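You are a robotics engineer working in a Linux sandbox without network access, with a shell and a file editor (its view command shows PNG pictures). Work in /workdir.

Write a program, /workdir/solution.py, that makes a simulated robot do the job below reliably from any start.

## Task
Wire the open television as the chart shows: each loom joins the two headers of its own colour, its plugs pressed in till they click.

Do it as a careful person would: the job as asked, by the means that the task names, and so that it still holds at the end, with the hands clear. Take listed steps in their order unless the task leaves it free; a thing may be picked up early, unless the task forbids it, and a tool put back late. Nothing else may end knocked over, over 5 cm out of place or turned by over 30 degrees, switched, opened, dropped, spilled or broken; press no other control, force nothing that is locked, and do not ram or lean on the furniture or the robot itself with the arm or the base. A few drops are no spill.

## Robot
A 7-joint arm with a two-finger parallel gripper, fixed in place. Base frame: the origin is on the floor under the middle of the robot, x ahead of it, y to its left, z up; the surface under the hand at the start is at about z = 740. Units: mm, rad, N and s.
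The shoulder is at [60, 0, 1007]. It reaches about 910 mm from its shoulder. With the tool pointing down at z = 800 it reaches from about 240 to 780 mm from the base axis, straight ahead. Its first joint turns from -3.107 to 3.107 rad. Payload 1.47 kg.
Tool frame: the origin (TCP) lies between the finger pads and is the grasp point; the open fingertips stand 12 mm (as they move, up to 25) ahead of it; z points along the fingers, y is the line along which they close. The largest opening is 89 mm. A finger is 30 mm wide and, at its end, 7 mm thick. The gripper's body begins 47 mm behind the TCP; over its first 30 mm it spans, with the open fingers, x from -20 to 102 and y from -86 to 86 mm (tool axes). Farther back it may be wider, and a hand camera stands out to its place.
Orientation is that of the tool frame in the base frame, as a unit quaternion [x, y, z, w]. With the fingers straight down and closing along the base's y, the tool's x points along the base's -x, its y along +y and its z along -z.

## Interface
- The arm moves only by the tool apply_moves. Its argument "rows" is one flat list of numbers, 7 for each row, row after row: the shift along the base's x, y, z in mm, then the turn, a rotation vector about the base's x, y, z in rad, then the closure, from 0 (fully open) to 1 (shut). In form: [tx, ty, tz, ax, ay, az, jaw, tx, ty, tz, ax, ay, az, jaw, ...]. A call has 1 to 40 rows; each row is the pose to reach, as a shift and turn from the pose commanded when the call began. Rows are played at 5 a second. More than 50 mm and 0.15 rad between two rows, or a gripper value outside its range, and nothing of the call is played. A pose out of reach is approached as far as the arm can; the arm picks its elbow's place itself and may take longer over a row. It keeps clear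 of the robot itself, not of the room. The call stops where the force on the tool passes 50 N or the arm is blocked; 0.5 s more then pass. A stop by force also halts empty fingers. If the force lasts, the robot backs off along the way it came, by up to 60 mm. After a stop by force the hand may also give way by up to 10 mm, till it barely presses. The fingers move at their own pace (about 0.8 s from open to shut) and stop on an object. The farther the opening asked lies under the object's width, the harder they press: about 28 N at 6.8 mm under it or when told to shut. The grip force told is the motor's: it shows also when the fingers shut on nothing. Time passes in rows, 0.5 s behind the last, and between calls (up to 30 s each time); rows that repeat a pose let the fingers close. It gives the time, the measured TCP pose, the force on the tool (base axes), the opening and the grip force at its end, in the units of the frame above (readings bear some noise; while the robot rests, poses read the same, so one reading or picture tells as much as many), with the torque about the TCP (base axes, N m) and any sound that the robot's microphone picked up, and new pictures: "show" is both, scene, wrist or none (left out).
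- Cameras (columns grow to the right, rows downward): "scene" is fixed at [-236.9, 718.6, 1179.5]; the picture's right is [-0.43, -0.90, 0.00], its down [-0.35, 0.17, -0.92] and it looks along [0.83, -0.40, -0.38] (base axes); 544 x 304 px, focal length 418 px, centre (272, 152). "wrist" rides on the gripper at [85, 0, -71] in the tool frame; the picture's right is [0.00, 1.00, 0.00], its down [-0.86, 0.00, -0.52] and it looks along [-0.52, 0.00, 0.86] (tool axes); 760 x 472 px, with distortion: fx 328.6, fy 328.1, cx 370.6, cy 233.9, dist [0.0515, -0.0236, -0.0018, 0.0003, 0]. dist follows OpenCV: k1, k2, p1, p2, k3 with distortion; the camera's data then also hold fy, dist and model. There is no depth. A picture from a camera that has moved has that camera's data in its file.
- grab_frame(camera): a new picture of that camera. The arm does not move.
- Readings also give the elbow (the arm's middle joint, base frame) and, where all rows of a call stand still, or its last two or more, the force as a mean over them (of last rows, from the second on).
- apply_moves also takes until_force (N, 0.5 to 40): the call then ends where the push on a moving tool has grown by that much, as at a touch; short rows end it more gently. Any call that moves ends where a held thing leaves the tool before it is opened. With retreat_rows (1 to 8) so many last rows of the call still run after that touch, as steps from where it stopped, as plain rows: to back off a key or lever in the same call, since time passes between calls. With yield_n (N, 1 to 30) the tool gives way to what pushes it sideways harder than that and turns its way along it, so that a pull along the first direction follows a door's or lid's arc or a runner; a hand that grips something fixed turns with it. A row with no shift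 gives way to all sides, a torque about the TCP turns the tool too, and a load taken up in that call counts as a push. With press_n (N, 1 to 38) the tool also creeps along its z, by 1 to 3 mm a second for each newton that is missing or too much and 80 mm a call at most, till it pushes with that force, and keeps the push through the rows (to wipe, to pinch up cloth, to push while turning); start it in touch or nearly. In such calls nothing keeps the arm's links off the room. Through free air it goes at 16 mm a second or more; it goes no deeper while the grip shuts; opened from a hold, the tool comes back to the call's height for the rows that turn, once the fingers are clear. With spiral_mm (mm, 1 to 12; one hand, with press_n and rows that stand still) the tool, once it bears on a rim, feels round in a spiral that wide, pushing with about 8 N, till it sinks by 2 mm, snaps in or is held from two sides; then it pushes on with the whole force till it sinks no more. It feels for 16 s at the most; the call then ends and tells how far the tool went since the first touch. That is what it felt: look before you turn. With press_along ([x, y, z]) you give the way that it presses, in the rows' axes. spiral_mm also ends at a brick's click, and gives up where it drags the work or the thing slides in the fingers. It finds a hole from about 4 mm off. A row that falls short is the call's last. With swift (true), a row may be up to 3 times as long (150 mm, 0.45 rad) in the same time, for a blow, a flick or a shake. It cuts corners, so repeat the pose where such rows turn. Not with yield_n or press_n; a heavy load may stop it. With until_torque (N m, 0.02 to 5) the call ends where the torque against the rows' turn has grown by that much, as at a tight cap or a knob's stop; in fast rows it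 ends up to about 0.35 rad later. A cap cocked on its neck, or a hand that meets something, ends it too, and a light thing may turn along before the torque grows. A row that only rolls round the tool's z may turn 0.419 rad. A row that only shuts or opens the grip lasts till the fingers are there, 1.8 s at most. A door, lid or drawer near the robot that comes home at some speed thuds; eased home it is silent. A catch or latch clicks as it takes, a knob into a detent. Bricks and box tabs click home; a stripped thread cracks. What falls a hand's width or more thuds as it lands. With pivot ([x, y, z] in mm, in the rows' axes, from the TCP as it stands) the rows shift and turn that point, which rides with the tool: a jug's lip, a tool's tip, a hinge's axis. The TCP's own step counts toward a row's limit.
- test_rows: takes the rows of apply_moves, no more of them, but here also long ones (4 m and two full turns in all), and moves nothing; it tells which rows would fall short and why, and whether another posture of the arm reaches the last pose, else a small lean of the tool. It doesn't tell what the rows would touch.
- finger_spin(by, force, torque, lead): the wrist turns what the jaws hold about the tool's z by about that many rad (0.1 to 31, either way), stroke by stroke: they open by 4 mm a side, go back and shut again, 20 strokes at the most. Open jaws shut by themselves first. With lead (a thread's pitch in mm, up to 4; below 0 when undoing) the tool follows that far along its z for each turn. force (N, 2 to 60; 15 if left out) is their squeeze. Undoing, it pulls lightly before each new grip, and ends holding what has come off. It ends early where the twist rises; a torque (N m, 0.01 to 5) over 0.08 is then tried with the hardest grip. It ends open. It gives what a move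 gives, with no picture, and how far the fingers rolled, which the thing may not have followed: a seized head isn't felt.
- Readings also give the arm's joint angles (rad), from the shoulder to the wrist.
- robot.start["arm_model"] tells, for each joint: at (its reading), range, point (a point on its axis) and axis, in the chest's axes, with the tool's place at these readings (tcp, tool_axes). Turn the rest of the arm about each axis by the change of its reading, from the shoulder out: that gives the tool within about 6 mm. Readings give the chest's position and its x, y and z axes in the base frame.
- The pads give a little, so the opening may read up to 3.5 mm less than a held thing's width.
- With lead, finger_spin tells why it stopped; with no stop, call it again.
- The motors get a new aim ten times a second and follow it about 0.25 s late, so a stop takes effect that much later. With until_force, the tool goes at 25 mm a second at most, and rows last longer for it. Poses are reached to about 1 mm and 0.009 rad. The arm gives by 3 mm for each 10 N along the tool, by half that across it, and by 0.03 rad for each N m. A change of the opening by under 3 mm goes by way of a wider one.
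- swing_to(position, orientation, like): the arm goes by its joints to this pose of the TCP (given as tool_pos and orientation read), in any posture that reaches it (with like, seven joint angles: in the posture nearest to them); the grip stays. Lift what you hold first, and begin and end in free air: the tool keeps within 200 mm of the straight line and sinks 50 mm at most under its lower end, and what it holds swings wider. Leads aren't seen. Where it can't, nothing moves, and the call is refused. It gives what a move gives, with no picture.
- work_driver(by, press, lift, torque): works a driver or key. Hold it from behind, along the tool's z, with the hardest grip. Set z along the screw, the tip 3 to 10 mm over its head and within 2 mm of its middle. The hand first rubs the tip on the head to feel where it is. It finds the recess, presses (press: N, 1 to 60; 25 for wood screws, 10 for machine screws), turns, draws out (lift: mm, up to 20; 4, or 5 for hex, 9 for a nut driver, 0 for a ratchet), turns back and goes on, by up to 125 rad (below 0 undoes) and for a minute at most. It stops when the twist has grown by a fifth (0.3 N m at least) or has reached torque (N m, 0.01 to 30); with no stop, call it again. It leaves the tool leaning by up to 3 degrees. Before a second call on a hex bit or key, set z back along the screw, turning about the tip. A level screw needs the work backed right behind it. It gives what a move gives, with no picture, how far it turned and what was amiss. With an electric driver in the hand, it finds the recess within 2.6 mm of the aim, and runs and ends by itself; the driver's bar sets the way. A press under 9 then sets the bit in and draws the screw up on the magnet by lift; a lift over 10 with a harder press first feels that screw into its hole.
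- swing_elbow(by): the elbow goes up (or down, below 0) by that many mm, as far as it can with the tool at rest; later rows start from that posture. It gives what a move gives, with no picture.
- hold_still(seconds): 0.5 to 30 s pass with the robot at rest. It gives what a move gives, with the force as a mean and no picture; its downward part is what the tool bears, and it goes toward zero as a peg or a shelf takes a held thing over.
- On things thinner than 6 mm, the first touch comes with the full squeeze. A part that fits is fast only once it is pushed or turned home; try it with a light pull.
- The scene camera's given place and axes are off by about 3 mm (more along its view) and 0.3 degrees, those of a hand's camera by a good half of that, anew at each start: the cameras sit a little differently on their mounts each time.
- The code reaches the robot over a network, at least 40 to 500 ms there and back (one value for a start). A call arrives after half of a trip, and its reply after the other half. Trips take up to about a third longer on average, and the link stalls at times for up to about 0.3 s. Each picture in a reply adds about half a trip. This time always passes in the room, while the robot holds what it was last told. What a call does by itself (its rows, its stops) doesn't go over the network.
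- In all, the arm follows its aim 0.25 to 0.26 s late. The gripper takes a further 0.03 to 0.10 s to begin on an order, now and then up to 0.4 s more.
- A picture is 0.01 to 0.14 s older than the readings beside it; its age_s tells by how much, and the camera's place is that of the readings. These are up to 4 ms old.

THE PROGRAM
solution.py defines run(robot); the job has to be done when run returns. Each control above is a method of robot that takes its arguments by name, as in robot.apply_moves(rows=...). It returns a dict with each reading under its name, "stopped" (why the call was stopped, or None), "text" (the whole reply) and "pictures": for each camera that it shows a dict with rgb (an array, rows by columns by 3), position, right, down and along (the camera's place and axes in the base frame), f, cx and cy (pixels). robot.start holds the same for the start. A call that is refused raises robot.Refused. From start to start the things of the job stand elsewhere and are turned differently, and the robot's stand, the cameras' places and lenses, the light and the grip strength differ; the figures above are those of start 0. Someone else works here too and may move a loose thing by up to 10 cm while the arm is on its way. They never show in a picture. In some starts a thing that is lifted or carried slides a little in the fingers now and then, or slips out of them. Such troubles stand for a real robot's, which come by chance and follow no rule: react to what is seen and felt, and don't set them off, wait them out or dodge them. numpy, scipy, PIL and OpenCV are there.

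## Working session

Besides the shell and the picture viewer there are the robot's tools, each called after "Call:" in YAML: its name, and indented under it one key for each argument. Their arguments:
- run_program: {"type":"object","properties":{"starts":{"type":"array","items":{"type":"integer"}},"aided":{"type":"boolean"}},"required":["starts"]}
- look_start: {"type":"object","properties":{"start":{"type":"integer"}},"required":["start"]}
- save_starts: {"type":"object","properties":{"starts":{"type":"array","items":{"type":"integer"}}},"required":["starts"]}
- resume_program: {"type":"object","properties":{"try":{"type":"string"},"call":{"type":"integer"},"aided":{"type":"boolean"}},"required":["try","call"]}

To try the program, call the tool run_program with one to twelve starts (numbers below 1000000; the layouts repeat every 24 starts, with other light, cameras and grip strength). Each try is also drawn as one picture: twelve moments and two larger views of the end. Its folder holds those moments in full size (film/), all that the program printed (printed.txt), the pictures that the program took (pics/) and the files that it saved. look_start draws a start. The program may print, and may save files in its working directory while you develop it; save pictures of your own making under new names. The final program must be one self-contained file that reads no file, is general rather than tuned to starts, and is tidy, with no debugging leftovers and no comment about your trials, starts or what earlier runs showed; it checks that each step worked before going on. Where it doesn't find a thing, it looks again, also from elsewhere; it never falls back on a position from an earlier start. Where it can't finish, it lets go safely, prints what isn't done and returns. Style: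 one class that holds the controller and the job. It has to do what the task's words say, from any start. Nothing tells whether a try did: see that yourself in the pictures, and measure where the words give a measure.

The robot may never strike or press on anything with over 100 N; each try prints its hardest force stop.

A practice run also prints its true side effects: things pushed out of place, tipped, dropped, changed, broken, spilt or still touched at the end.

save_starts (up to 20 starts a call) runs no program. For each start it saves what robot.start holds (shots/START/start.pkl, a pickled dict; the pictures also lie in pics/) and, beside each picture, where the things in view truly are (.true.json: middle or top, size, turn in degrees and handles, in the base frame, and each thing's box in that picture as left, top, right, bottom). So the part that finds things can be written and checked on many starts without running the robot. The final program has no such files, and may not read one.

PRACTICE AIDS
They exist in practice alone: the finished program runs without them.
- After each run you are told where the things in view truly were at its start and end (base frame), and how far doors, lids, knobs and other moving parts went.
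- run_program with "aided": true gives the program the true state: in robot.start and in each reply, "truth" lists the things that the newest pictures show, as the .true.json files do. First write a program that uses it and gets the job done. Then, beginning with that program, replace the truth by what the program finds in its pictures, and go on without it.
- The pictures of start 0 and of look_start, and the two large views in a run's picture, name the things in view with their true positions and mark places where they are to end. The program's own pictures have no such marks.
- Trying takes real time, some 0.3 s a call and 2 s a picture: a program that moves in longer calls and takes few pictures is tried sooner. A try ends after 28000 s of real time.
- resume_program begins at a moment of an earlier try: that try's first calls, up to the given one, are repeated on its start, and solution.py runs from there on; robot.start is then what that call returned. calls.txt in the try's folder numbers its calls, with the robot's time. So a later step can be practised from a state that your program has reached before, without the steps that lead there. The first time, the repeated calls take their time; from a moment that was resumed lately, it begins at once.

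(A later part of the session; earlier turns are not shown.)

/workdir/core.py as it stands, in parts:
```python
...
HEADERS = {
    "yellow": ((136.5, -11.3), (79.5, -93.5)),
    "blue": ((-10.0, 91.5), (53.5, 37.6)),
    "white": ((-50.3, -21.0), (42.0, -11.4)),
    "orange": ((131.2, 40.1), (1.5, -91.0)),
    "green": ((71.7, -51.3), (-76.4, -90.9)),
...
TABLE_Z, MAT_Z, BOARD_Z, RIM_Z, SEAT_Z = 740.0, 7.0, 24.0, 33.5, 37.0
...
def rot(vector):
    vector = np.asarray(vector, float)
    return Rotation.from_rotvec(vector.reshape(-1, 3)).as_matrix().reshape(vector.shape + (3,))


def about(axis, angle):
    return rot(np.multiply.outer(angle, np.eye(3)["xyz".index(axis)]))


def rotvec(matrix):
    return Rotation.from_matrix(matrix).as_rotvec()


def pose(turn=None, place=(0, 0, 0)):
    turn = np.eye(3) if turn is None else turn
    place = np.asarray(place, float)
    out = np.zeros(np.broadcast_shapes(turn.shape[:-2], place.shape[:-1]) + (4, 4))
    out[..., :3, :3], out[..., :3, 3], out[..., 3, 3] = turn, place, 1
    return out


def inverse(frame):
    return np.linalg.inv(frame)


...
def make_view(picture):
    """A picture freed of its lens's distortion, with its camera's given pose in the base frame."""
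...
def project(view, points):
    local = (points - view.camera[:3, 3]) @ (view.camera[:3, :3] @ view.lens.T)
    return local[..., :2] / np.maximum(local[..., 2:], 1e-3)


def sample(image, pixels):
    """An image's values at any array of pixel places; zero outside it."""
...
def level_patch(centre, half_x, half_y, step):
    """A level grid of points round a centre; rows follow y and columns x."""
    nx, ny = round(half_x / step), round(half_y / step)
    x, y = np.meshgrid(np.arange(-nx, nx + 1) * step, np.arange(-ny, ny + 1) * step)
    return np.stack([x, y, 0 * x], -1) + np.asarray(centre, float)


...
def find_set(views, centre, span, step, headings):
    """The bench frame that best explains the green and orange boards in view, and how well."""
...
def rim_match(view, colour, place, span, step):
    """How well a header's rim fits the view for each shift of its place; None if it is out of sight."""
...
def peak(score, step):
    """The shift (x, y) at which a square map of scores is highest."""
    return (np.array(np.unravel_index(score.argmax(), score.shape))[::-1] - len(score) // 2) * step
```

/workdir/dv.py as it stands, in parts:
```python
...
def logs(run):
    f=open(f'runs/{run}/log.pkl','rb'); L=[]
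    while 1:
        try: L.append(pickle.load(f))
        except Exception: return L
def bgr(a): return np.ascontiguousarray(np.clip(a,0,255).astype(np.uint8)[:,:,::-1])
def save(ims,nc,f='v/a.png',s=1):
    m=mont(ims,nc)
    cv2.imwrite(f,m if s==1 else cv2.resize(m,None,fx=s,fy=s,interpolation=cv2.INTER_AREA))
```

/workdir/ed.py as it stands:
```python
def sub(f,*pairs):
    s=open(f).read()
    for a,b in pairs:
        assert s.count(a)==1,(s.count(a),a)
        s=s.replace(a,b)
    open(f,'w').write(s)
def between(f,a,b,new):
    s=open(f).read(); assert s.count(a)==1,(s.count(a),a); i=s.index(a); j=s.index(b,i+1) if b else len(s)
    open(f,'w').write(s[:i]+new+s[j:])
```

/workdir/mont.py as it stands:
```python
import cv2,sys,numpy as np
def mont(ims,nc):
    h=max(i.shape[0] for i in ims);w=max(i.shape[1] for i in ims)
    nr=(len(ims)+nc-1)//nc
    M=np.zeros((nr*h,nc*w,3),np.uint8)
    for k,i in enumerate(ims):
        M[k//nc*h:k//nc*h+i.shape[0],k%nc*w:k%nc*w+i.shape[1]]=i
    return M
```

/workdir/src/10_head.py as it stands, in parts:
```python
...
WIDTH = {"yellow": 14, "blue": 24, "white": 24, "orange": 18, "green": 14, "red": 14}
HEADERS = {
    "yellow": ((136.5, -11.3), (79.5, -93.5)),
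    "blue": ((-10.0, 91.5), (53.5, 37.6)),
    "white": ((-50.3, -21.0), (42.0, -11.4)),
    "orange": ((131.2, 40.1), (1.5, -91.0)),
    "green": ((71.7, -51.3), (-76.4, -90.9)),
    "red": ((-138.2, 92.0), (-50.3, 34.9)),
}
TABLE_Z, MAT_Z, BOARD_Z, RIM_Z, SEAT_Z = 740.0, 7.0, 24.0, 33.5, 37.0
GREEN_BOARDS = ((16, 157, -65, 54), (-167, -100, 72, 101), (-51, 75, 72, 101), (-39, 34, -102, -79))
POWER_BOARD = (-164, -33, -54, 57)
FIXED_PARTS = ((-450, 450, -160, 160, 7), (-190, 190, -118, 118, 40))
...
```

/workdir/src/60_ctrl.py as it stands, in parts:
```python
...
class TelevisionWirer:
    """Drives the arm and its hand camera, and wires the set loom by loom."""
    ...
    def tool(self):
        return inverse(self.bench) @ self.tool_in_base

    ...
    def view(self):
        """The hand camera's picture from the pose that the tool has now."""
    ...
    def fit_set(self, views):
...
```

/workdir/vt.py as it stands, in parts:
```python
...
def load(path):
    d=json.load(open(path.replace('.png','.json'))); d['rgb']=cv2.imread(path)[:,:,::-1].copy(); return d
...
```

```bash
cd /workdir && cat src/30_pic.py src/60_ctrl.py src/99_run.py; cat dev.py dv.py ed.py; cat /tmp/tail.py
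```

```text
# ---------------------------------------------------------------------------------------- pictures

def make_view(picture, frame):
    """A picture freed of its lens's distortion, with its camera's pose told in the given frame."""
    lens = np.array([[picture["f"], 0, picture["cx"]],
                     [0, picture.get("fy", picture["f"]), picture["cy"]], [0, 0, 1]], float)
    rgb = np.asarray(picture["rgb"], np.float32)
    maps = cv2.initUndistortRectifyMap(lens, np.array(picture.get("dist", np.zeros(5)), float), None,
                                       lens, rgb.shape[1::-1], cv2.CV_32FC1)
    rgb = cv2.remap(rgb, *maps, cv2.INTER_CUBIC, borderMode=cv2.BORDER_REPLICATE)
    seen = cv2.remap(np.ones(rgb.shape[:2], np.float32), *maps, cv2.INTER_NEAREST)
    axes = np.array([picture["right"], picture["down"], picture["along"]], float).T
    given = pose(Rotation.from_matrix(axes).as_matrix(), picture["position"])
    return SimpleNamespace(rgb=np.clip(cv2.GaussianBlur(rgb, (0, 0), 0.5), 0, 255), seen=seen,
                           lens=lens, camera=inverse(frame) @ given)


def project(view, points):
    local = (points - view.camera[:3, 3]) @ (view.camera[:3, :3] @ view.lens.T)
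    return local[..., :2] / np.maximum(local[..., 2:], 1e-3)


def sample(image, pixels):
    """An image's values at any array of pixel places; zero outside it."""
    flat = np.clip(pixels, -9, 9999).reshape(-1, 2).astype(np.float32)
    block = np.zeros((-(-len(flat) // 1024) * 1024, 2), np.float32)
    block[:len(flat)] = flat
    values = cv2.remap(image, block.reshape(-1, 1024, 2), None, cv2.INTER_LINEAR)
    return values.reshape((-1,) + image.shape[2:])[:len(flat)].reshape(pixels.shape[:-1] + image.shape[2:])


def level_patch(centre, half_x, half_y, step):
    """A level grid of points round a centre; rows follow y and columns x."""
    nx, ny = round(half_x / step), round(half_y / step)
    x, y = np.meshgrid(np.arange(-nx, nx + 1) * step, np.arange(-ny, ny + 1) * step)
    return np.stack([x, y, 0 * x], -1) + np.asarray(centre, float)


def hsv(rgb):
    return cv2.split(cv2.cvtColor(rgb.astype(np.float32) / 255, cv2.COLOR_RGB2HSV))


def find_set(views, centre, span, step, headings):
    """The television's pose that best explains the green and orange boards in view, and how well."""
    floor = level_patch((*centre, BOARD_Z), span + 240, span + 240, step)
    found, weight = 0, 0
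    for view in views:
        hue, sat, val = hsv(view.rgb)
        green = ramp(abs(hue - 112), 45, 30) * ramp(sat, 0.2, 0.4) * ramp(val, 0.08, 0.15)
        orange = ramp(abs(hue - 30), 16, 10) * ramp(sat, 0.55, 0.72) * ramp(val, 0.15, 0.25)
        pixels = project(view, floor)
        seen = sample(view.seen, pixels)[..., None]
        found = found + sample(np.dstack([green, orange]), pixels) * seen
        weight = weight + seen
    found = (found / np.maximum(weight, 1)).astype(np.float32)
    window = level_patch((0, 0, 0), 240, 240, step)
    best = (-1.0, None)
    for heading in headings:
        local = window @ about("z", heading)
        body = inside(local, (-200, 200, -130, 130))
        parts = sum(inside(local, box) for box in GREEN_BOARDS), inside(local, POWER_BOARD)
        model = np.dstack([part / part.sum() - (body > part) / (body > part).sum() for part in parts])
        score = cv2.matchTemplate(found, (model * (0.7, 0.3)).astype(np.float32), cv2.TM_CCORR)
        row, column = np.array(np.unravel_index(score.argmax(), score.shape)) + len(window) // 2
        if score.max() > best[0]:
            best = score.max(), pose(about("z", heading), (*floor[row, column, :2], 0))
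    return best


def rim_match(view, colour, place, span, step):
    """How well a header's rim fits the view for each shift of its place; None if it is out of sight."""
    half_x, half_y = WIDTH[colour] / 2 + 3, 7.5
    model = level_patch((0, 0, 0), half_x, half_y, step)
    extra = round(span / step) * step
    pixels = project(view, level_patch((*place, RIM_Z), *(model[-1, -1, :2] + extra), step))
    if sample(view.seen, project(view, model + (*place, RIM_Z))).min() < 0.9:
        return None
    patch = np.log(sample(view.rgb, pixels) + 15)
    x, y = abs(model[..., 0]) - WIDTH[colour] / 2, abs(model[..., 1])
    inner, outer = np.maximum(x + 1.8, y - 2.8), np.maximum(x - 1.05, y - 5.55)
    score = 0
    for depth, sign in ((inner, 1), (outer, -1)):
        step_up = sign * depth * np.exp(-(depth / max(0.6, 1.5 * step)) ** 2)
        ends = x + 4.6 > y
        for side in (ends & (model[..., 0] > 0), ends & (model[..., 0] < 0),
                     ~ends & (model[..., 1] > 0), ~ends & (model[..., 1] < 0)):
            high, low = np.maximum(step_up, 0) * side, np.maximum(-step_up, 0) * side
            kernel = (high / high.sum() - low / low.sum()).astype(np.float32)
            jump = np.array([cv2.matchTemplate(layer, kernel, cv2.TM_CCORR) for layer in cv2.split(patch)])
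            size = jump.mean(0) if sign > 0 else np.sqrt((jump ** 2).mean(0))
            score = score + size / (abs(size) + 0.2) / 8
    return score


def peak(score, step):
    """The shift (x, y) at which a square map of scores is highest."""
    return (np.array(np.unravel_index(score.argmax(), score.shape))[::-1] - len(score) // 2) * step


# ----------------------------------------------------------------------------------------- the job

class TelevisionWirer:
    """Drives the arm and its hand camera, and wires the set loom by loom."""

    def __init__(self, robot):
        self.robot = robot
        self.reply = robot.start
        self.opening = FULL_OPENING
        self.random = np.random.default_rng(0)
        self.bench = pose(place=(0, 0, TABLE_Z))
        self.mount = make_view(robot.start["pictures"]["wrist"], self.tool_in_base).camera
        self.relief = fixed_relief()
        self.heard = []

    # ------------------------------------------------------------------------------------ moving

    @property
    def tool_in_base(self):
        return pose(Rotation.from_quat(self.reply["orientation"]).as_matrix(), self.reply["tool_pos"])

    @property
    def tool(self):
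        return inverse(self.bench) @ self.tool_in_base

    @property
    def shoulder(self):
        return carry(inverse(self.bench), SHOULDER)

    def reachable(self, tools, slack=0.0):
        span, _ = arm_posture(tools, self.shoulder)
        ends = carry(self.bench @ tools, [(0, 0, TIP), (110, 0, -80)])
        return (span < REACH - slack) & (span > 230) & (np.linalg.norm(ends[..., :2], axis=-1).min(-1) > 230)

    def wrist_now(self):
        """The last joint's angle as arm_posture tells it, on the side of its stop where it truly is."""
        joint = self.reply["joint angles"][6]
        return joint + wrap(arm_posture(self.tool, self.shoulder)[1] - joint)

    def turn_between(self, start, goal, wrist):
        """The turn about the vertical from pose to pose that keeps the last joint off its stop."""
        before, after = (arm_posture(tool, self.shoulder)[1] for tool in (start, goal))
        roll = np.where(abs(wrap(after - before)) < 0.12, wrap(after - before), after - wrist)
        return wrap(lean_and_heading(goal)[1] - lean_and_heading(start)[1] + roll) - roll

    def note(self, reply):
        self.reply = reply
        if reply.get("heard"):
            self.heard.append(str(reply["heard"]))

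    def play(self, tools, show="none", **options):
        """Go through the poses, a row for each; False if the arm stopped on the way."""
        for first in range(0, len(tools), 40):
            now, aims = self.tool_in_base, self.bench @ np.asarray(tools[first:first + 40])
            rows = np.column_stack([aims[:, :3, 3] - now[:3, 3], rotvec(aims[:, :3, :3] @ now[:3, :3].T),
                                    np.full(len(aims), 1 - self.opening / FULL_OPENING)])
            self.note(self.robot.apply_moves(rows=rows.ravel().tolist(),
                                             show=show if first + 40 >= len(tools) else "none", **options))
            if self.reply["stopped"] or "out of reach" in self.reply["text"]:
                return False
        return True

    def blend(self, start, goal, turn, shares):
        """Poses between two poses, with the given turn about the vertical in all."""
        (lean, heading), (last_lean, _) = lean_and_heading(start), lean_and_heading(goal)
        return pose(tool_turn(lean + np.outer(shares, last_lean - lean), heading + shares * turn),
                    start[:3, 3] + np.outer(shares, goal[:3, 3] - start[:3, 3]))

    def paced(self, path, step, angle):
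        """Rows along a path that begins at the tool, none longer than the step or the angle."""
        turns = rotvec(path[1:, :3, :3] @ np.swapaxes(path[:-1, :3, :3], 1, 2))
        shifts = np.diff(path[:, :3, 3], axis=0)
        spent = np.cumsum(np.r_[0, np.maximum(np.linalg.norm(shifts, axis=1) / step,
                                              np.linalg.norm(turns, axis=1) / angle) + 1e-6])
        marks = np.interp(np.linspace(0, spent[-1], int(spent[-1]) + 2)[1:], spent, np.arange(len(path)))
        index = np.minimum(marks.astype(int), len(path) - 2)
        share = (marks - index)[:, None]
        return pose(rot(turns[index] * share) @ path[index, :3, :3], path[index, :3, 3] + shifts[index] * share)

    def move(self, *goals, step=25.0, rest=0, **options):
        """Go straight through nearby poses, and stay for some rows at the last."""
        rows = list(self.paced(np.array([self.tool, *goals]), step, 0.12))
        return self.play(rows + rows[-1:] * rest, **options)

    def free_path(self, start, goal, turn):
        """A path between two poses in free air, bowed as far as the chart and the reach ask."""
        shares = np.linspace(0, 1, 41)
        straight = self.blend(start, goal, turn, shares)
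        bow = np.minimum(np.minimum(shares, 1 - shares) * 5, 1)[:, None]
        inward = unit((self.shoulder - straight[20, :3, 3]) * (1, 1, 0))
        bows = grid((0, 20, 50, 100, -50, -100), (0, -30, -80), (0, 30, 80))
        bows = np.outer(bows[:, 0], inward) + bows * (0, 1, 1)
        paths = shifted(straight, bows[:, None] * bow)
        room = clearance(self.relief, paths, hand_points(self.reply["opening"]))
        wanted = min(room[0, 0], room[0, -1], 30) - 2
        faults = 10 * (room < wanted).sum(1) + (~self.reachable(paths, -3)).sum(1)
        return paths[np.argmin(faults + np.linalg.norm(bows, axis=1) / 300)]

    def travel(self, goal, show="none"):
        """Take the empty hand through free air to a pose."""
        for _ in range(3):
            if abs(self.reply["joint angles"][6] - self.wrist_now()) > 0.25:
                self.raise_elbow()
            path = self.free_path(self.tool, goal, self.turn_between(self.tool, goal, self.wrist_now()))
            rows = list(self.paced(path, 60, 0.28))
            if self.play(rows + rows[-1:], show, swift=True):
                return True
            self.raise_elbow()
        return False

    def raise_elbow(self):
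        """Bring an elbow that has wandered sideways back over the arm, with the tool at rest."""
        joints = self.reply["joint angles"]
        flange = carry(self.tool_in_base, (0, 0, -HAND_LENGTH)) - SHOULDER
        like = (np.arctan2(flange[1], flange[0]), joints[1], 0, joints[3], 0, joints[5], self.wrist_now())
        try:
            self.note(self.robot.swing_to(position=list(self.reply["tool_pos"]), like=[float(q) for q in like],
                                          orientation=list(self.reply["orientation"])))
        except self.robot.Refused:
            pass

    # ----------------------------------------------------------------------------------- looking

    def view(self):
        """The hand camera's picture from the pose that the tool has now."""
        pictures = self.reply.get("pictures") or {}
        if "wrist" not in pictures:
            pictures = self.robot.grab_frame(camera="wrist")["pictures"]
        view = make_view(pictures["wrist"], self.bench)
        view.tool, view.camera = self.tool_in_base, self.mount
        for half, inner, outer, back, front in finger_sections(self.reply["opening"]):
            for side in (1, -1):
                box = grid((-half - 1, half + 1), (side * (inner - 0.3), side * (outer + 1)), (back, front + 1))
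                cv2.fillConvexPoly(view.seen, cv2.convexHull(np.rint(project(view, box)).astype(np.int32)), 0)
        view.camera = inverse(self.bench) @ view.tool @ self.mount
        return view

    def viewpoint(self, points, distance, others, wrist=None):
        """A nearby tool pose that shows the points, from another side than the other views do."""
        count, target = 2500, (points.min(0) + points.max(0)) / 2
        draw = self.random.uniform
        lean = self.random.normal(0, 0.22, (count, 3)) * (1, 1, 0)
        turn = tool_turn(lean, draw(-np.pi, np.pi, count))
        sight = unit(np.column_stack([draw(-0.6, 0.6, count), draw(-0.5, 0.05, count), np.ones(count)]))
        local = carry(self.mount, sight * distance * draw(0.9, 1.25, (count, 1)))
        tools = pose(turn, target - np.einsum("nij,nj->ni", turn, local))
        hand = hand_points(FULL_OPENING)
        _, joint = arm_posture(tools, self.shoulder)
        good = (self.reachable(tools, 8) & (abs(joint) < 2.8) & (clearance(self.relief, tools, hand) > 45)
                & (carry(tools, hand)[..., 2].min(1) > 65))
        cameras = tools @ self.mount
        local = carry(inverse(cameras), points)
        across, down = local[..., 0] / local[..., 2], local[..., 1] / local[..., 2]
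        shown = (abs(across) < 1.02) & (down > -0.64) & (down < np.where(abs(across) < 0.33, 0.6, 0.14))
        offset = cameras[:, :3, 3] - target
        side = unit(offset)
        cost = (30 * (1 - shown.mean(1)) + 12 * abs(np.arccos(side[:, 2]) - 0.47)
                + 4 * np.linalg.norm(offset, axis=1) / distance + 1.5 * np.linalg.norm(lean, axis=1)
                + abs(joint - (self.wrist_now() if wrist is None else wrist))
                + np.linalg.norm(tools[:, :3, 3] - self.tool[:3, 3], axis=1) / 250)
        for view in others:
            cost += 14 * np.maximum(0.78 - np.arccos(np.clip(side @ unit(view.camera[:3, 3] - target), -1, 1)), 0)
        return tools[good][cost[good].argmin()] if good.any() else None

    def look(self, points, distance, count, others=(), wrist=None):
        """Take more views of the points, each from its own side."""
        views = list(others)
        self.opening = FULL_OPENING
        for attempt in range(count + 3):
            goal = self.viewpoint(np.atleast_2d(points), distance, views[-3:], wrist)
            if goal is None:
                distance *= 1.3
            elif self.travel(goal, "wrist"):
                views.append(self.view())
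            if len(views) == len(others) + count:
                break
        return views

    # ------------------------------------------------------------------------- finding the set

    def locate_set(self):
        """Find the television, then fit its frame and the hand camera's mount to the headers."""
        floor = pose(place=(0, 0, TABLE_Z))
        corners = grid((-150, 150), (-100, 100), (RIM_Z,))
        for _ in range(6):
            views = [make_view(picture, floor) for picture in self.reply["pictures"].values()]
            score, frame = find_set(views, (200, 0), 700, 6, np.radians(np.arange(0, 360, 5)))
            if score > 0.35:
                self.bench = floor @ frame
                views = self.look(corners, 260, 1)
                for wrist in np.sign(self.wrist_now()) * np.array([1.3, 0, -1.3]):
                    views = self.look(corners, 240, 1, views, wrist)
                if len(views) > 2 and self.fit_set(views):
                    return views
            self.move(self.tool @ pose(about("z", -0.8 * np.sign(self.wrist_now())), (0, 0, -20)), show="both")
        return None

    def fit_set(self, views):
        bench = self.bench @ find_set(views, (0, 0), 60, 2, np.radians(np.arange(-5, 5.1, 1)))[1]
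        mount = self.mount
        headers = [(colour, np.array(place)) for colour in HEADERS for place in HEADERS[colour]]

        def adopt(x):
            self.bench = bench @ pose(about("z", x[3] / 100), x[:3])
            self.mount = mount @ pose(rot(x[7:] / 300), x[4:7])
            for view in views:
                view.camera = inverse(self.bench) @ view.tool @ self.mount

        def misfit(x):
            adopt(x)
            return np.r_[np.concatenate([project(view, place) - pixel for view, place, pixel in marks]),
                         0.3 * x[2], 0.2 * x[4:]]

        x = np.zeros(10)
        for span, step in ((8, 0.4), (2, 0.2), (1, 0.1)):
            adopt(x)
            marks = []
            for view, (colour, place) in itertools.product(views, headers):
                score = rim_match(view, colour, place, span, step)
                if score is not None and score.max() > 0.25:
                    marks.append((view, np.r_[place, RIM_Z], project(view, np.r_[place + peak(score, step), RIM_Z])))
            if len(marks) < 16:
                break
            x = least_squares(misfit, x, loss="soft_l1", f_scale=0.3).x
        if len(marks) >= 16 and np.median(abs(misfit(x))) < 0.6:
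            return True
        adopt(np.zeros(10))
        return False


def run(robot):
    TelevisionWirer(robot).run()


# ---- DEV
import pickle as _pk, time as _tm, traceback as _tb
np.set_printoptions(suppress=True, linewidth=200, precision=2)
class _Log:
    def __init__(s, r):
        s.r = r; s.start = r.start; s.Refused = r.Refused; s.n = 0; s.t0 = _tm.time(); s.tc = 0
        s.f = open('log.pkl', 'wb'); s.put('start', {}, r.start)
    def put(s, name, kw, o):
        who = [f.name for f in _tb.extract_stack() if f.filename.endswith('solution.py')]
        _pk.dump(dict(n=s.n, call=name, kw=kw, o=o, who=who), s.f); s.f.flush()
    def __getattr__(s, name):
        def f(**kw):
            t = _tm.time(); o = getattr(s.r, name)(**kw); s.tc += _tm.time() - t
            s.n += 1; s.put(name, kw, o)
            if 'out of reach' in o['text'] or (o.get('stopped') and not any(k in kw for k in ('press_n',))):
                print('  !call', s.n, [l[:150] for l in o['text'].split('\n') if 'out of reach' in l or 'stopped' in l])
            return o
        return f
def run(robot):
    global _L, _W
    _L = _Log(robot); _W = TelevisionWirer(_L)
    try: _W.run()
    finally: print('real %.0f s, in calls %.0f s, cpu %.0f' % (_tm.time() - _L.t0, _L.tc, _tm.process_time()))
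import pickle,numpy as np,cv2,sys,time,glob,os
from mont import mont
np.set_printoptions(suppress=True,linewidth=200,precision=2)
def logs(run):
    f=open(f'runs/{run}/log.pkl','rb'); L=[]
    while 1:
        try: L.append(pickle.load(f))
        except Exception: return L
def bgr(a): return np.ascontiguousarray(np.clip(a,0,255).astype(np.uint8)[:,:,::-1])
def save(ims,nc,f='v/a.png',s=1):
    m=mont(ims,nc)
    cv2.imwrite(f,m if s==1 else cv2.resize(m,None,fx=s,fy=s,interpolation=cv2.INTER_AREA))
def sub(f,*pairs):
    s=open(f).read()
    for a,b in pairs:
        assert s.count(a)==1,(s.count(a),a)
        s=s.replace(a,b)
    open(f,'w').write(s)
def between(f,a,b,new):
    s=open(f).read(); assert s.count(a)==1,(s.count(a),a); i=s.index(a); j=s.index(b,i+1) if b else len(s)
    open(f,'w').write(s[:i]+new+s[j:])
    def run(self):
        m=self.mount
        v=self.locate_set()
        print(self.bench[:3,3], np.degrees(np.arctan2(self.bench[1,0],self.bench[0,0])).round(2), self.mount[:3,3], len(v))
        for s in (-1,1):
            self.look(grid((s*190,s*480),(-200,0,200),(10,)),300,3)
```

```bash
cd /workdir && cat > build.sh <<'E'
#!/bin/bash
cat src/[1-8]*.py > core.py
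if [ "$1" = dev ]; then cat core.py dev.py > solution.py; else cat core.py src/99_run.py > solution.py; fi
python -c "import ast;ast.parse(open('solution.py').read())" && wc -l solution.py
E
chmod +x build.sh; ./build.sh dev; cat > /tmp/a.py <<'E'
from dv import *
L=logs('013_start5')
ims=[bgr(l['o']['pictures']['wrist']['rgb']) for l in L if 'wrist' in (l['o'].get('pictures') or {})]
print(len(ims)); save(ims[1:5]+ims[5:11:1],2,s=1)
E
PYTHONPATH=. python /tmp/a.py
```

```text
531 solution.pyTraceback (most recent call last):
  File "/tmp/a.py", line 1, in <module>
    from dv import *
  File "/workdir/dv.py", line 1, in <module>
    import pickle,numpy as np,cv2,sys,time,glob,os
ModuleNotFoundError: No module named 'cv2'
```

View /workdir/v/a.png

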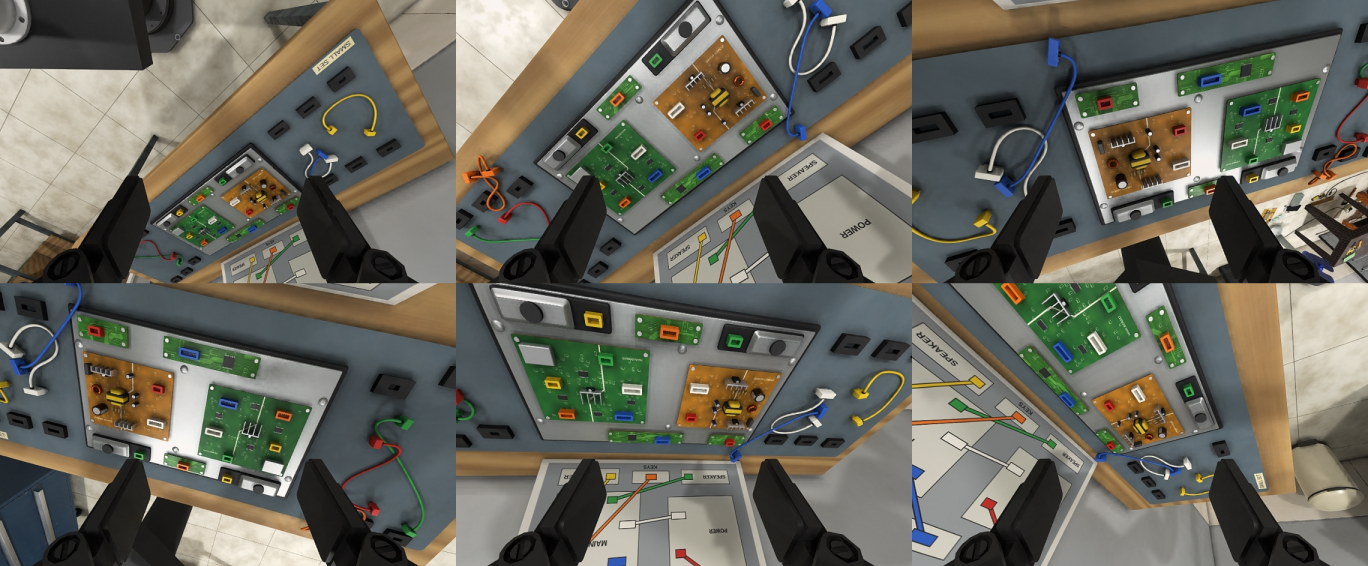

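```bash
cd /workdir && echo $PYTHONPATH; cat > py <<'E'
#!/bin/bash
PYTHONPATH=/workdir:$PYTHONPATH python "$@"
E
chmod +x py; ./py /tmp/a.py
```

```text
11
```

View /workdir/v/a.png

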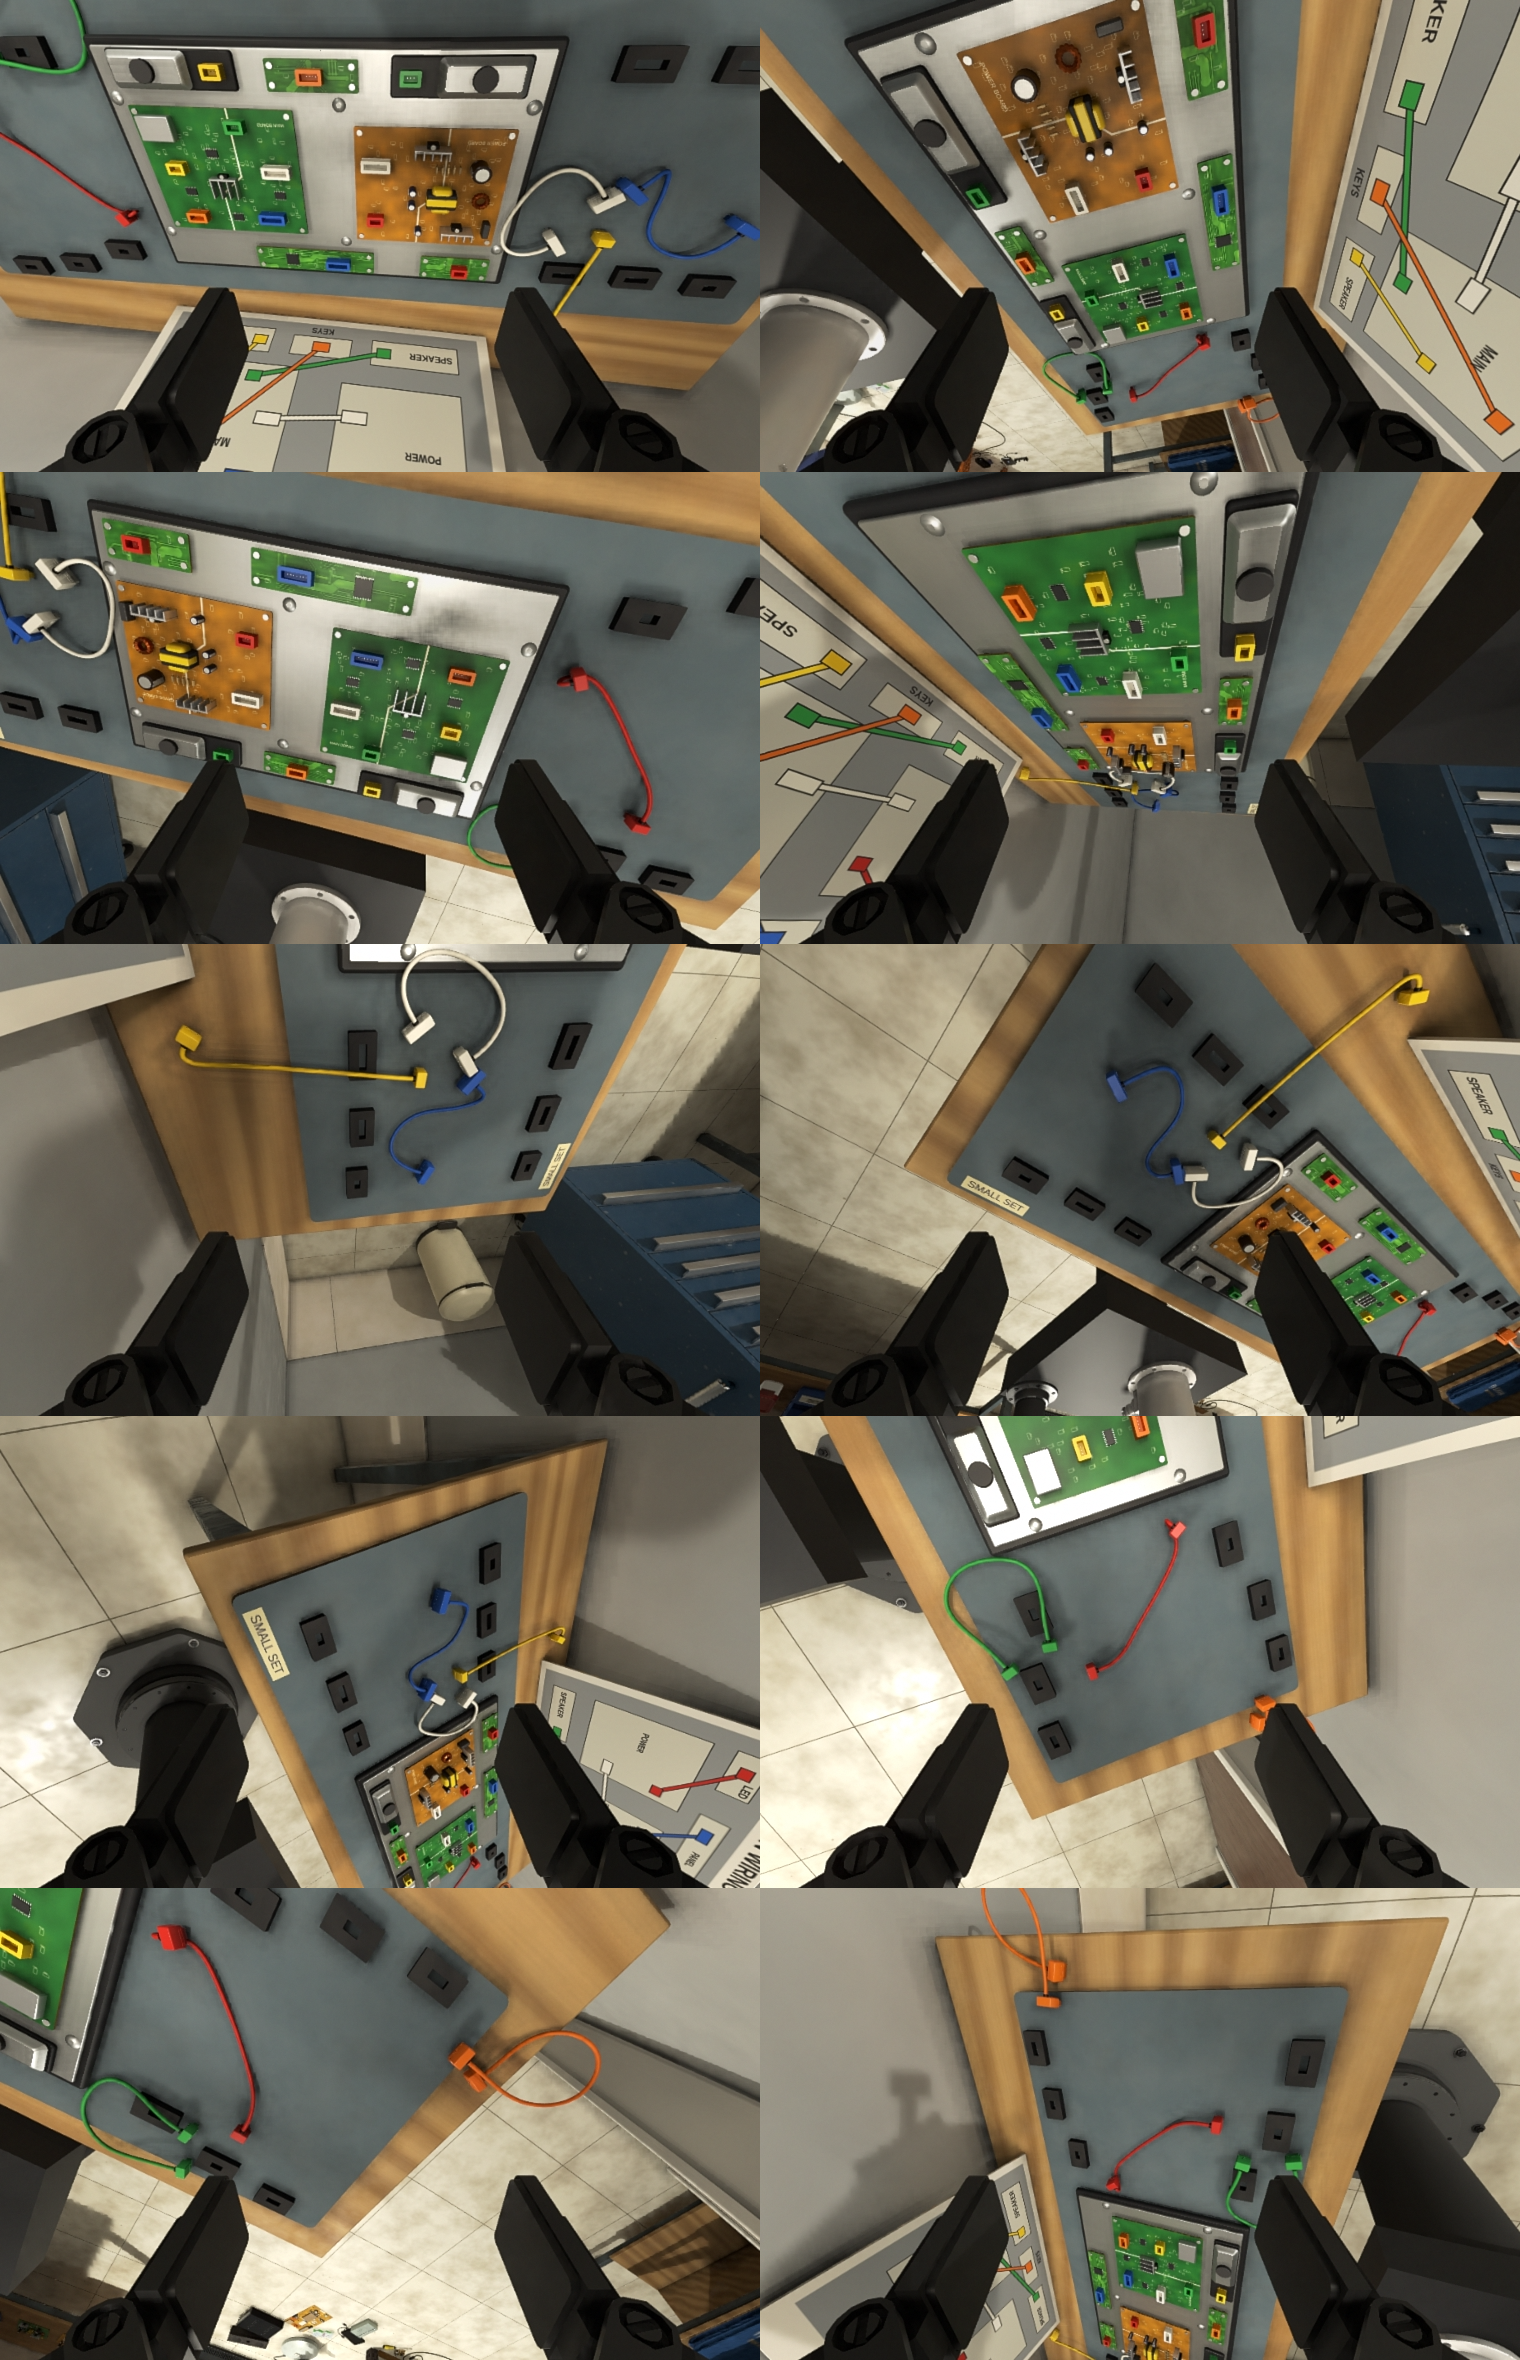

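```bash
cd /workdir && cat >> dv.py <<'E'
class Fake:
    class Refused(Exception): pass
    def __init__(s,start): s.start=start
def wirer(L):
    import core
    return core.TelevisionWirer(Fake(L[0]['o']))
def pics(L): return [l for l in L if 'wrist' in (l['o'].get('pictures') or {})]
def views_of(W,ls):
    out=[]
    for l in ls:
        W.reply=l['o']; v=W.view(); v.n=l['n']; v.truth=l['o'].get('truth'); out.append(v)
    return out
E
cat > /tmp/a.py <<'E'
from dv import *
from core import *
for s in (0,2,4,5,8,14,17,20):
    L=logs(f'013_start{s}')
    seen={}
    for l in L:
        for t in l['o'].get('truth') or []:
            seen[t['name']]=t
    if s==0:
        for k,t in seen.items(): print(t)
    print(s,[ (k,t) for k,t in seen.items() if 'tele' in k or 'TV' in k or 'tv' in k])
E
python /tmp/a.py
```

```text
{'name': 'white loom', 'centre': [447.0, 655.0, 753.0], 'corners': [[372.0, 654.0, 763.0], [496.0, 640.0, 750.0], [486.0, 680.0, 756.0], [372.0, 654.0, 763.0]], 'top_z': 763.0}
{'name': 'white loom plug', 'centre': [482.0, 684.0, 750.0], 'size': [24.0, 9.0, 20.0], 'yaw': -143.0, 'tilt': 2, 'foot_top_z': [740.0, 761.0]}
{'name': 'red loom', 'centre': [689.0, 68.0, 752.0], 'corners': [[628.0, 38.0, 757.0], [743.0, 62.0, 749.0], [740.0, 79.0, 749.0], [621.0, 53.0, 754.0]], 'top_z': 764.0}
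{'name': 'red loom plug', 'centre': [633.0, 35.0, 751.0], 'size': [14.0, 9.0, 20.0], 'yaw': 44.0, 'tilt': 11, 'foot_top_z': [739.0, 762.0]}
{'name': 'blue loom', 'centre': [338.0, 536.0, 756.0], 'corners': [[336.0, 481.0, 758.0], [369.0, 475.0, 763.0], [365.0, 588.0, 763.0], [334.0, 593.0, 755.0]], 'top_z': 764.0}
{'name': 'blue loom plug', 'centre': [370.0, 584.0, 757.0], 'size': [24.0, 9.0, 20.0], 'yaw': 51.0, 'tilt': 0, 'foot_top_z': [747.0, 767.0]}
{'name': 'green loom', 'centre': [606.0, 55.0, 752.0], 'corners': [[516.0, 69.0, 746.0], [684.0, 13.0, 763.0], [691.0, 45.0, 760.0], [520.0, 93.0, 754.0]], 'top_z': 763.0}
{'name': 'green loom plug', 'centre': [681.0, 8.0, 757.0], 'size': [14.0, 9.0, 20.0], 'yaw': -39.0, 'tilt': 0, 'foot_top_z': [747.0, 767.0]}
{'name': 'yellow loom', 'centre': [301.0, 514.0, 758.0], 'corners': [[272.0, 485.0, 757.0], [301.0, 470.0, 759.0], [347.0, 573.0, 763.0], [347.0, 573.0, 763.0]], 'top_z': 763.0}
{'name': 'yellow loom plug', 'centre': [350.0, 577.0, 757.0], 'size': [14.0, 9.0, 20.0], 'yaw': 142.0, 'tilt': 0, 'foot_top_z': [747.0, 767.0]}
{'name': 'orange loom', 'centre': [746.0, 27.0, 756.0], 'corners': [[739.0, -88.0, 768.0], [741.0, -89.0, 759.0], [758.0, 149.0, 759.0], [750.0, 150.0, 754.0]], 'top_z': 771.0}
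{'name': 'orange loom plug', 'centre': [745.0, -75.0, 752.0], 'size': [18.0, 9.0, 20.0], 'yaw': -177.0, 'tilt': 31, 'foot_top_z': [738.0, 766.0]}
0 []
2 [('open television', {'name': 'open television', 'centre': [509.0, 258.0, 763.0], 'size': [380.0, 235.0, 33.0], 'yaw': -45.0, 'tilt': 0, 'foot_top_z': [747.0, 780.0]})]
4 []
5 [('open television', {'name': 'open television', 'centre': [412.0, 48.0, 763.0], 'size': [380.0, 235.0, 33.0], 'yaw': -88.0, 'tilt': 0, 'foot_top_z': [747.0, 780.0]})]
8 [('open television', {'name': 'open television', 'centre': [562.0, 265.0, 763.0], 'size': [380.0, 235.0, 33.0], 'yaw': -45.0, 'tilt': 0, 'foot_top_z': [747.0, 780.0]})]
14 []
17 [('open television', {'name': 'open television', 'centre': [485.0, -60.0, 763.0], 'size': [380.0, 235.0, 33.0], 'yaw': -90.0, 'tilt': 0, 'foot_top_z': [747.0, 780.0]})]
20 [('open television', {'name': 'open television', 'centre': [485.0, -110.0, 763.0], 'size': [380.0, 235.0, 33.0], 'yaw': -90.0, 'tilt': 0, 'foot_top_z': [747.0, 780.0]})]
```

```bash
cd /workdir && ls runs/013_start5 runs/013_start5/film; cat runs/013_start5/printed.txt; cat > /tmp/a.py <<'E'
import json,glob
for s in range(24):
    for f in glob.glob(f'shots/{s}/pics/*.true.json'):
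        J=json.load(open(f))
        J=J if isinstance(J,list) else J.get('things',J)
        for t in J:
            if 'loom' not in t['name']: print(s,f[-16:],t['name'],t.get('centre'),t.get('yaw'),t.get('size'))
E
python /tmp/a.py | head -60
```

```text
runs/013_start5:
calls.txt
film
film.png
log.pkl
pics
printed.txt
solution.py

runs/013_start5/film:
00_0s.png
01_0s.png
02_6s.png
03_6s.png
04_18s.png
05_18s.png
06_25s.png
07_25s.png
08_30s.png
09_30s.png
10_35s.png
11_35s.png
[411.69  50.02 739.41] -88.03 [ 84.34  -0.38 -69.97] 4
real 36 s, in calls 29 s, cpu 7
12 _wrist.true.json open television [527.0, 230.0, 763.0] -45.0 [380.0, 235.0, 33.0]
12 _wrist.true.json job board [527.0, 230.0, 747.0] -45.0 [900.0, 320.0, 15.0]
12 _scene.true.json open television [527.0, 230.0, 763.0] -45.0 [380.0, 235.0, 33.0]
12 _scene.true.json job board [527.0, 230.0, 747.0] -45.0 [900.0, 320.0, 15.0]
15 _wrist.true.json open television [491.0, 336.0, 763.0] -45.0 [380.0, 235.0, 33.0]
15 _wrist.true.json job board [491.0, 336.0, 747.0] -45.0 [900.0, 320.0, 15.0]
15 _scene.true.json open television [491.0, 336.0, 763.0] -45.0 [380.0, 235.0, 33.0]
15 _scene.true.json job board [491.0, 336.0, 747.0] -45.0 [900.0, 320.0, 15.0]
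21 _wrist.true.json open television [421.0, 336.0, 763.0] -45.0 [380.0, 235.0, 33.0]
21 _wrist.true.json job board [421.0, 336.0, 747.0] -45.0 [900.0, 320.0, 15.0]
21 _scene.true.json open television [421.0, 336.0, 763.0] -45.0 [380.0, 235.0, 33.0]
21 _scene.true.json job board [421.0, 336.0, 747.0] -45.0 [900.0, 320.0, 15.0]
```

```bash
cd /workdir && cat > /tmp/a.py <<'E'
from dv import *
import core
from core import *
S=(0,2,4,5,8,14,17,20)
D=[]
for s in S:
    L=logs(f'013_start{s}'); W=wirer(L)
    floor = pose(place=(0, 0, TABLE_Z))
    vs=[make_view(p,floor) for p in L[0]['o']['pictures'].values()]
    W.bench=floor@find_set(vs,(200,0),700,6,np.radians(np.arange(0,360,5)))[1]
    V=views_of(W,pics(L)[1:5]); m0=W.mount.copy()
    print(s,W.fit_set(V),W.bench[:3,3])
    D.append((W,V,W.bench.copy(),W.mount.copy(),m0))
H=[(c,np.r_[p,RIM_Z]) for c in HEADERS for p in HEADERS[c]]
P0=np.array([p for c,p in H])
x=np.zeros(36+10*len(D))
def adopt(x):
    for i,(W,V,b,m,m0) in enumerate(D):
        y=x[36+10*i:46+10*i]
        W.bench=b@pose(about('z',y[3]/100),y[:3]); W.mount=m@pose(rot(y[7:]/300),y[4:7])
        for v in V: v.camera=inverse(W.bench)@v.tool@W.mount
    return P0+x[:36].reshape(12,3)
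def mis(x):
    P=adopt(x)
    r=[project(v,P[k])-px for v,k,px in marks]
    return np.r_[np.concatenate(r),0.02*x[:36],[0.5*(W.bench[2,3]-740) for W,*_ in D],np.concatenate([0.1*(W.mount-m0)[:3,3] for W,V,b,m,m0 in D])]
for span,step in ((2,.2),(1,.1),(1,.1)):
    P=adopt(x); marks=[]; sc=[[] for _ in H]
    for W,V,*_ in D:
        for v in V:
            for k,(c,_) in enumerate(H):
                core.RIM_Z=P[k,2]
                s=rim_match(v,c,P[k,:2],span,step)
                if s is not None:
                    sc[k].append(s.max())
                    if s.max()>.25: marks.append((v,k,project(v,P[k]+np.r_[peak(s,step),0])))
    x=least_squares(mis,x,loss='soft_l1',f_scale=.3,max_nfev=12).x
    r=mis(x)[:2*len(marks)]
    print(len(marks),np.percentile(abs(r),[50,80,95]))
P=adopt(x)
for (c,_),p,s in zip(H,P,sc): print(c,p,np.percentile(s,[10,50,90]))
for s,(W,V,b,m,m0) in zip(S,D): print(s,W.bench[:3,3],np.degrees(np.arctan2(W.bench[1,0],W.bench[0,0])).round(2),W.mount[:3,3],m0[:3,3],np.degrees(rotvec(m0[:3,:3].T@W.mount[:3,:3])))
pickle.dump([(W.bench,W.mount) for W,*_ in D],open('/tmp/cal.pkl','wb'))
E
time python /tmp/a.py
```

```text
0 True [614.09 293.4  739.62]
2 True [507.98 259.09 739.54]
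4 True [525.22 372.08 739.82]
5 True [411.69  50.02 739.41]
8 True [560.61 265.92 739.77]
14 True [418.92 407.09 740.36]
17 True [484.73 -58.11 739.75]
20 True [ 484.67 -108.    739.23]
375 [0.09 0.19 0.31]
375 [0.09 0.18 0.31]
375 [0.09 0.18 0.29]
yellow [136.67 -11.64  33.11] [0.61 0.7  0.74]
yellow [ 79.56 -93.62  33.12] [0.65 0.7  0.74]
blue [-10.28  92.51  33.15] [0.45 0.59 0.62]
blue [53.69 38.5  33.11] [0.54 0.59 0.64]
white [-50.4  -21.48  33.18] [0.51 0.62 0.68]
white [ 41.65 -11.53  33.12] [0.56 0.64 0.69]
orange [131.72  40.43  33.12] [0.56 0.66 0.71]
orange [  1.54 -91.55  33.2 ] [0.57 0.64 0.68]
green [ 71.66 -51.63  33.06] [0.55 0.62 0.66]
green [-76.48 -91.51  33.13] [0.55 0.67 0.72]
red [-138.31   92.65   33.13] [0.37 0.62 0.66]
red [-50.32  34.55  33.02] [0.47 0.55 0.6 ]
0 [614.16 293.38 740.05] -45.16 [ 83.82  -0.15 -68.98] [ 85.5  -0.5 -70.4] [-0.2   0.1   0.23]
2 [507.94 259.22 740.06] -45.48 [ 84.42  -0.63 -69.41] [ 84.7   0.7 -70.5] [ 0.15 -0.03  0.38]
4 [525.21 372.11 740.13] -45.11 [ 86.19  -0.6  -71.76] [ 84.2   0.1 -70.3] [0.12 0.16 0.01]
5 [411.72  49.98 740.01] -88.13 [ 84.74  -0.32 -71.01] [ 85.   -0.7 -70.4] [-0.19  0.27  0.18]
8 [560.58 265.98 740.02] -45.23 [ 86.13   1.82 -71.78] [ 85.5   0.7 -70.6] [-0.1  -0.04  0.22]
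14 [418.92 407.31 740.21] -44.63 [ 83.06  -1.1  -68.31] [ 84.3  -0.5 -70.5] [-0.11  0.24 -0.12]
17 [484.65 -58.16 739.95] -90.17 [ 84.83  -0.12 -70.25] [ 85.9  -0.5 -70.6] [-0.18 -0.12  0.22]
20 [ 484.73 -107.93  739.38] -90.2 [ 83.55   2.54 -67.62] [ 84.8   0.6 -70.5] [ 0.04 -0.26  0.39]
real	1m28.678s
user	1m30.700s
sys	0m0.647s
```

```bash
cd /workdir && cat > /tmp/e.py <<'E'
from ed import *
between('src/10_head.py','HEADERS = {','GREEN_BOARDS','''HEADERS = {
    "yellow": ((135, -12), (78, -94)),
    "blue": ((-12, 92), (52, 38)),
    "white": ((-52, -22), (40, -12)),
    "orange": ((130, 40), (0, -92)),
    "green": ((70, -52), (-78, -92)),
    "red": ((-140, 92), (-52, 34)),
}
TABLE_Z, MAT_Z, BOARD_Z, RIM_Z, SEAT_Z = 740.0, 7.0, 24.0, 33.0, 37.0
''')
sub('src/10_head.py',("((16, 157, -65, 54), (-167, -100, 72, 101), (-51, 75, 72, 101), (-39, 34, -102, -79))","((15, 155, -65, 55), (-169, -102, 72, 101), (-53, 73, 72, 101), (-41, 32, -102, -79))"),("(-164, -33, -54, 57)","(-165, -35, -55, 57)"))
E
python /tmp/e.py; ./build.sh dev; cat >> dv.py <<'E'
def calibrated(run):
    """wirer with bench+mount fitted from the log's first 4 views (cached), and all views"""
    import core
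    L=logs(run); W=wirer(L); f=f'runs/{run}/cal.pkl'
    if os.path.exists(f): W.bench,W.mount=pickle.load(open(f,'rb'))
    else:
        floor = core.pose(place=(0, 0, 740))
        vs=[core.make_view(p,floor) for p in L[0]['o']['pictures'].values()]
        W.bench=floor@core.find_set(vs,(200,0),700,6,np.radians(np.arange(0,360,5)))[1]
        assert W.fit_set(views_of(W,pics(L)[1:5])); pickle.dump((W.bench,W.mount),open(f,'wb'))
    return W,L,views_of(W,pics(L)[1:])
E
cat > /tmp/a.py <<'E'
from dv import *
from core import *
S=(0,2,4,5,8,14,17,20)
A=[calibrated(f'013_start{s}') for s in S]
zs=np.arange(6,43,1.)
cost=[];col=[]
for z in zs:
    g=level_patch((0,0,z),200,125,.5); c=0; M=[]
    for W,L,V in A:
        P=[];Wt=[]
        for v in V[:4]:
            px=project(v,g); p=sample(v.rgb,px); w=sample(v.seen,px)>.9
            M.append(np.where(w[...,None],p,np.nan))
            p=np.log(p+15); p=p-cv2.GaussianBlur(p,(0,0),4)
            P.append(p);Wt.append(w[...,None])
        P=np.array(P);Wt=np.array(Wt); m=(P*Wt).sum(0)/np.maximum(Wt.sum(0),1)
        c=c+(np.minimum(abs(P-m),.3)*Wt).sum((0,3))/np.maximum(Wt.sum(0)[...,0]-1,1)
    cost.append(cv2.GaussianBlur(c,(0,0),2)); col.append(np.nanmean(M,0))
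cost=np.array(cost);k=cost.argmin(0); col=np.array(col)
o=np.take_along_axis(col,k[None,...,None],0)[0]
pickle.dump((zs,k,col),open('/tmp/ps.pkl','wb'))
h=cv2.applyColorMap(np.clip((zs[k]-16)*10,0,255).astype(np.uint8),cv2.COLORMAP_JET)
def gr(im):
    im=cv2.resize(np.ascontiguousarray(im[::-1]),None,fx=2,fy=2)
    for x in range(-200,201,20):
        cv2.putText(im,str(x),((x+200)*4-10,12),0,.4,(255,255,255))
        for y in range(-120,121,20): cv2.circle(im,((x+200)*4,(125-y)*4),1,(255,0,255),-1)
    for y in range(-120,121,20): cv2.putText(im,str(y),(0,(125-y)*4+4),0,.4,(255,255,255))
    return im
save([gr(bgr(o)),gr(h)],1)
E
time python /tmp/a.py
```

```text
531 solution.py
real	1m45.360s
user	1m38.353s
sys	0m12.088s
```

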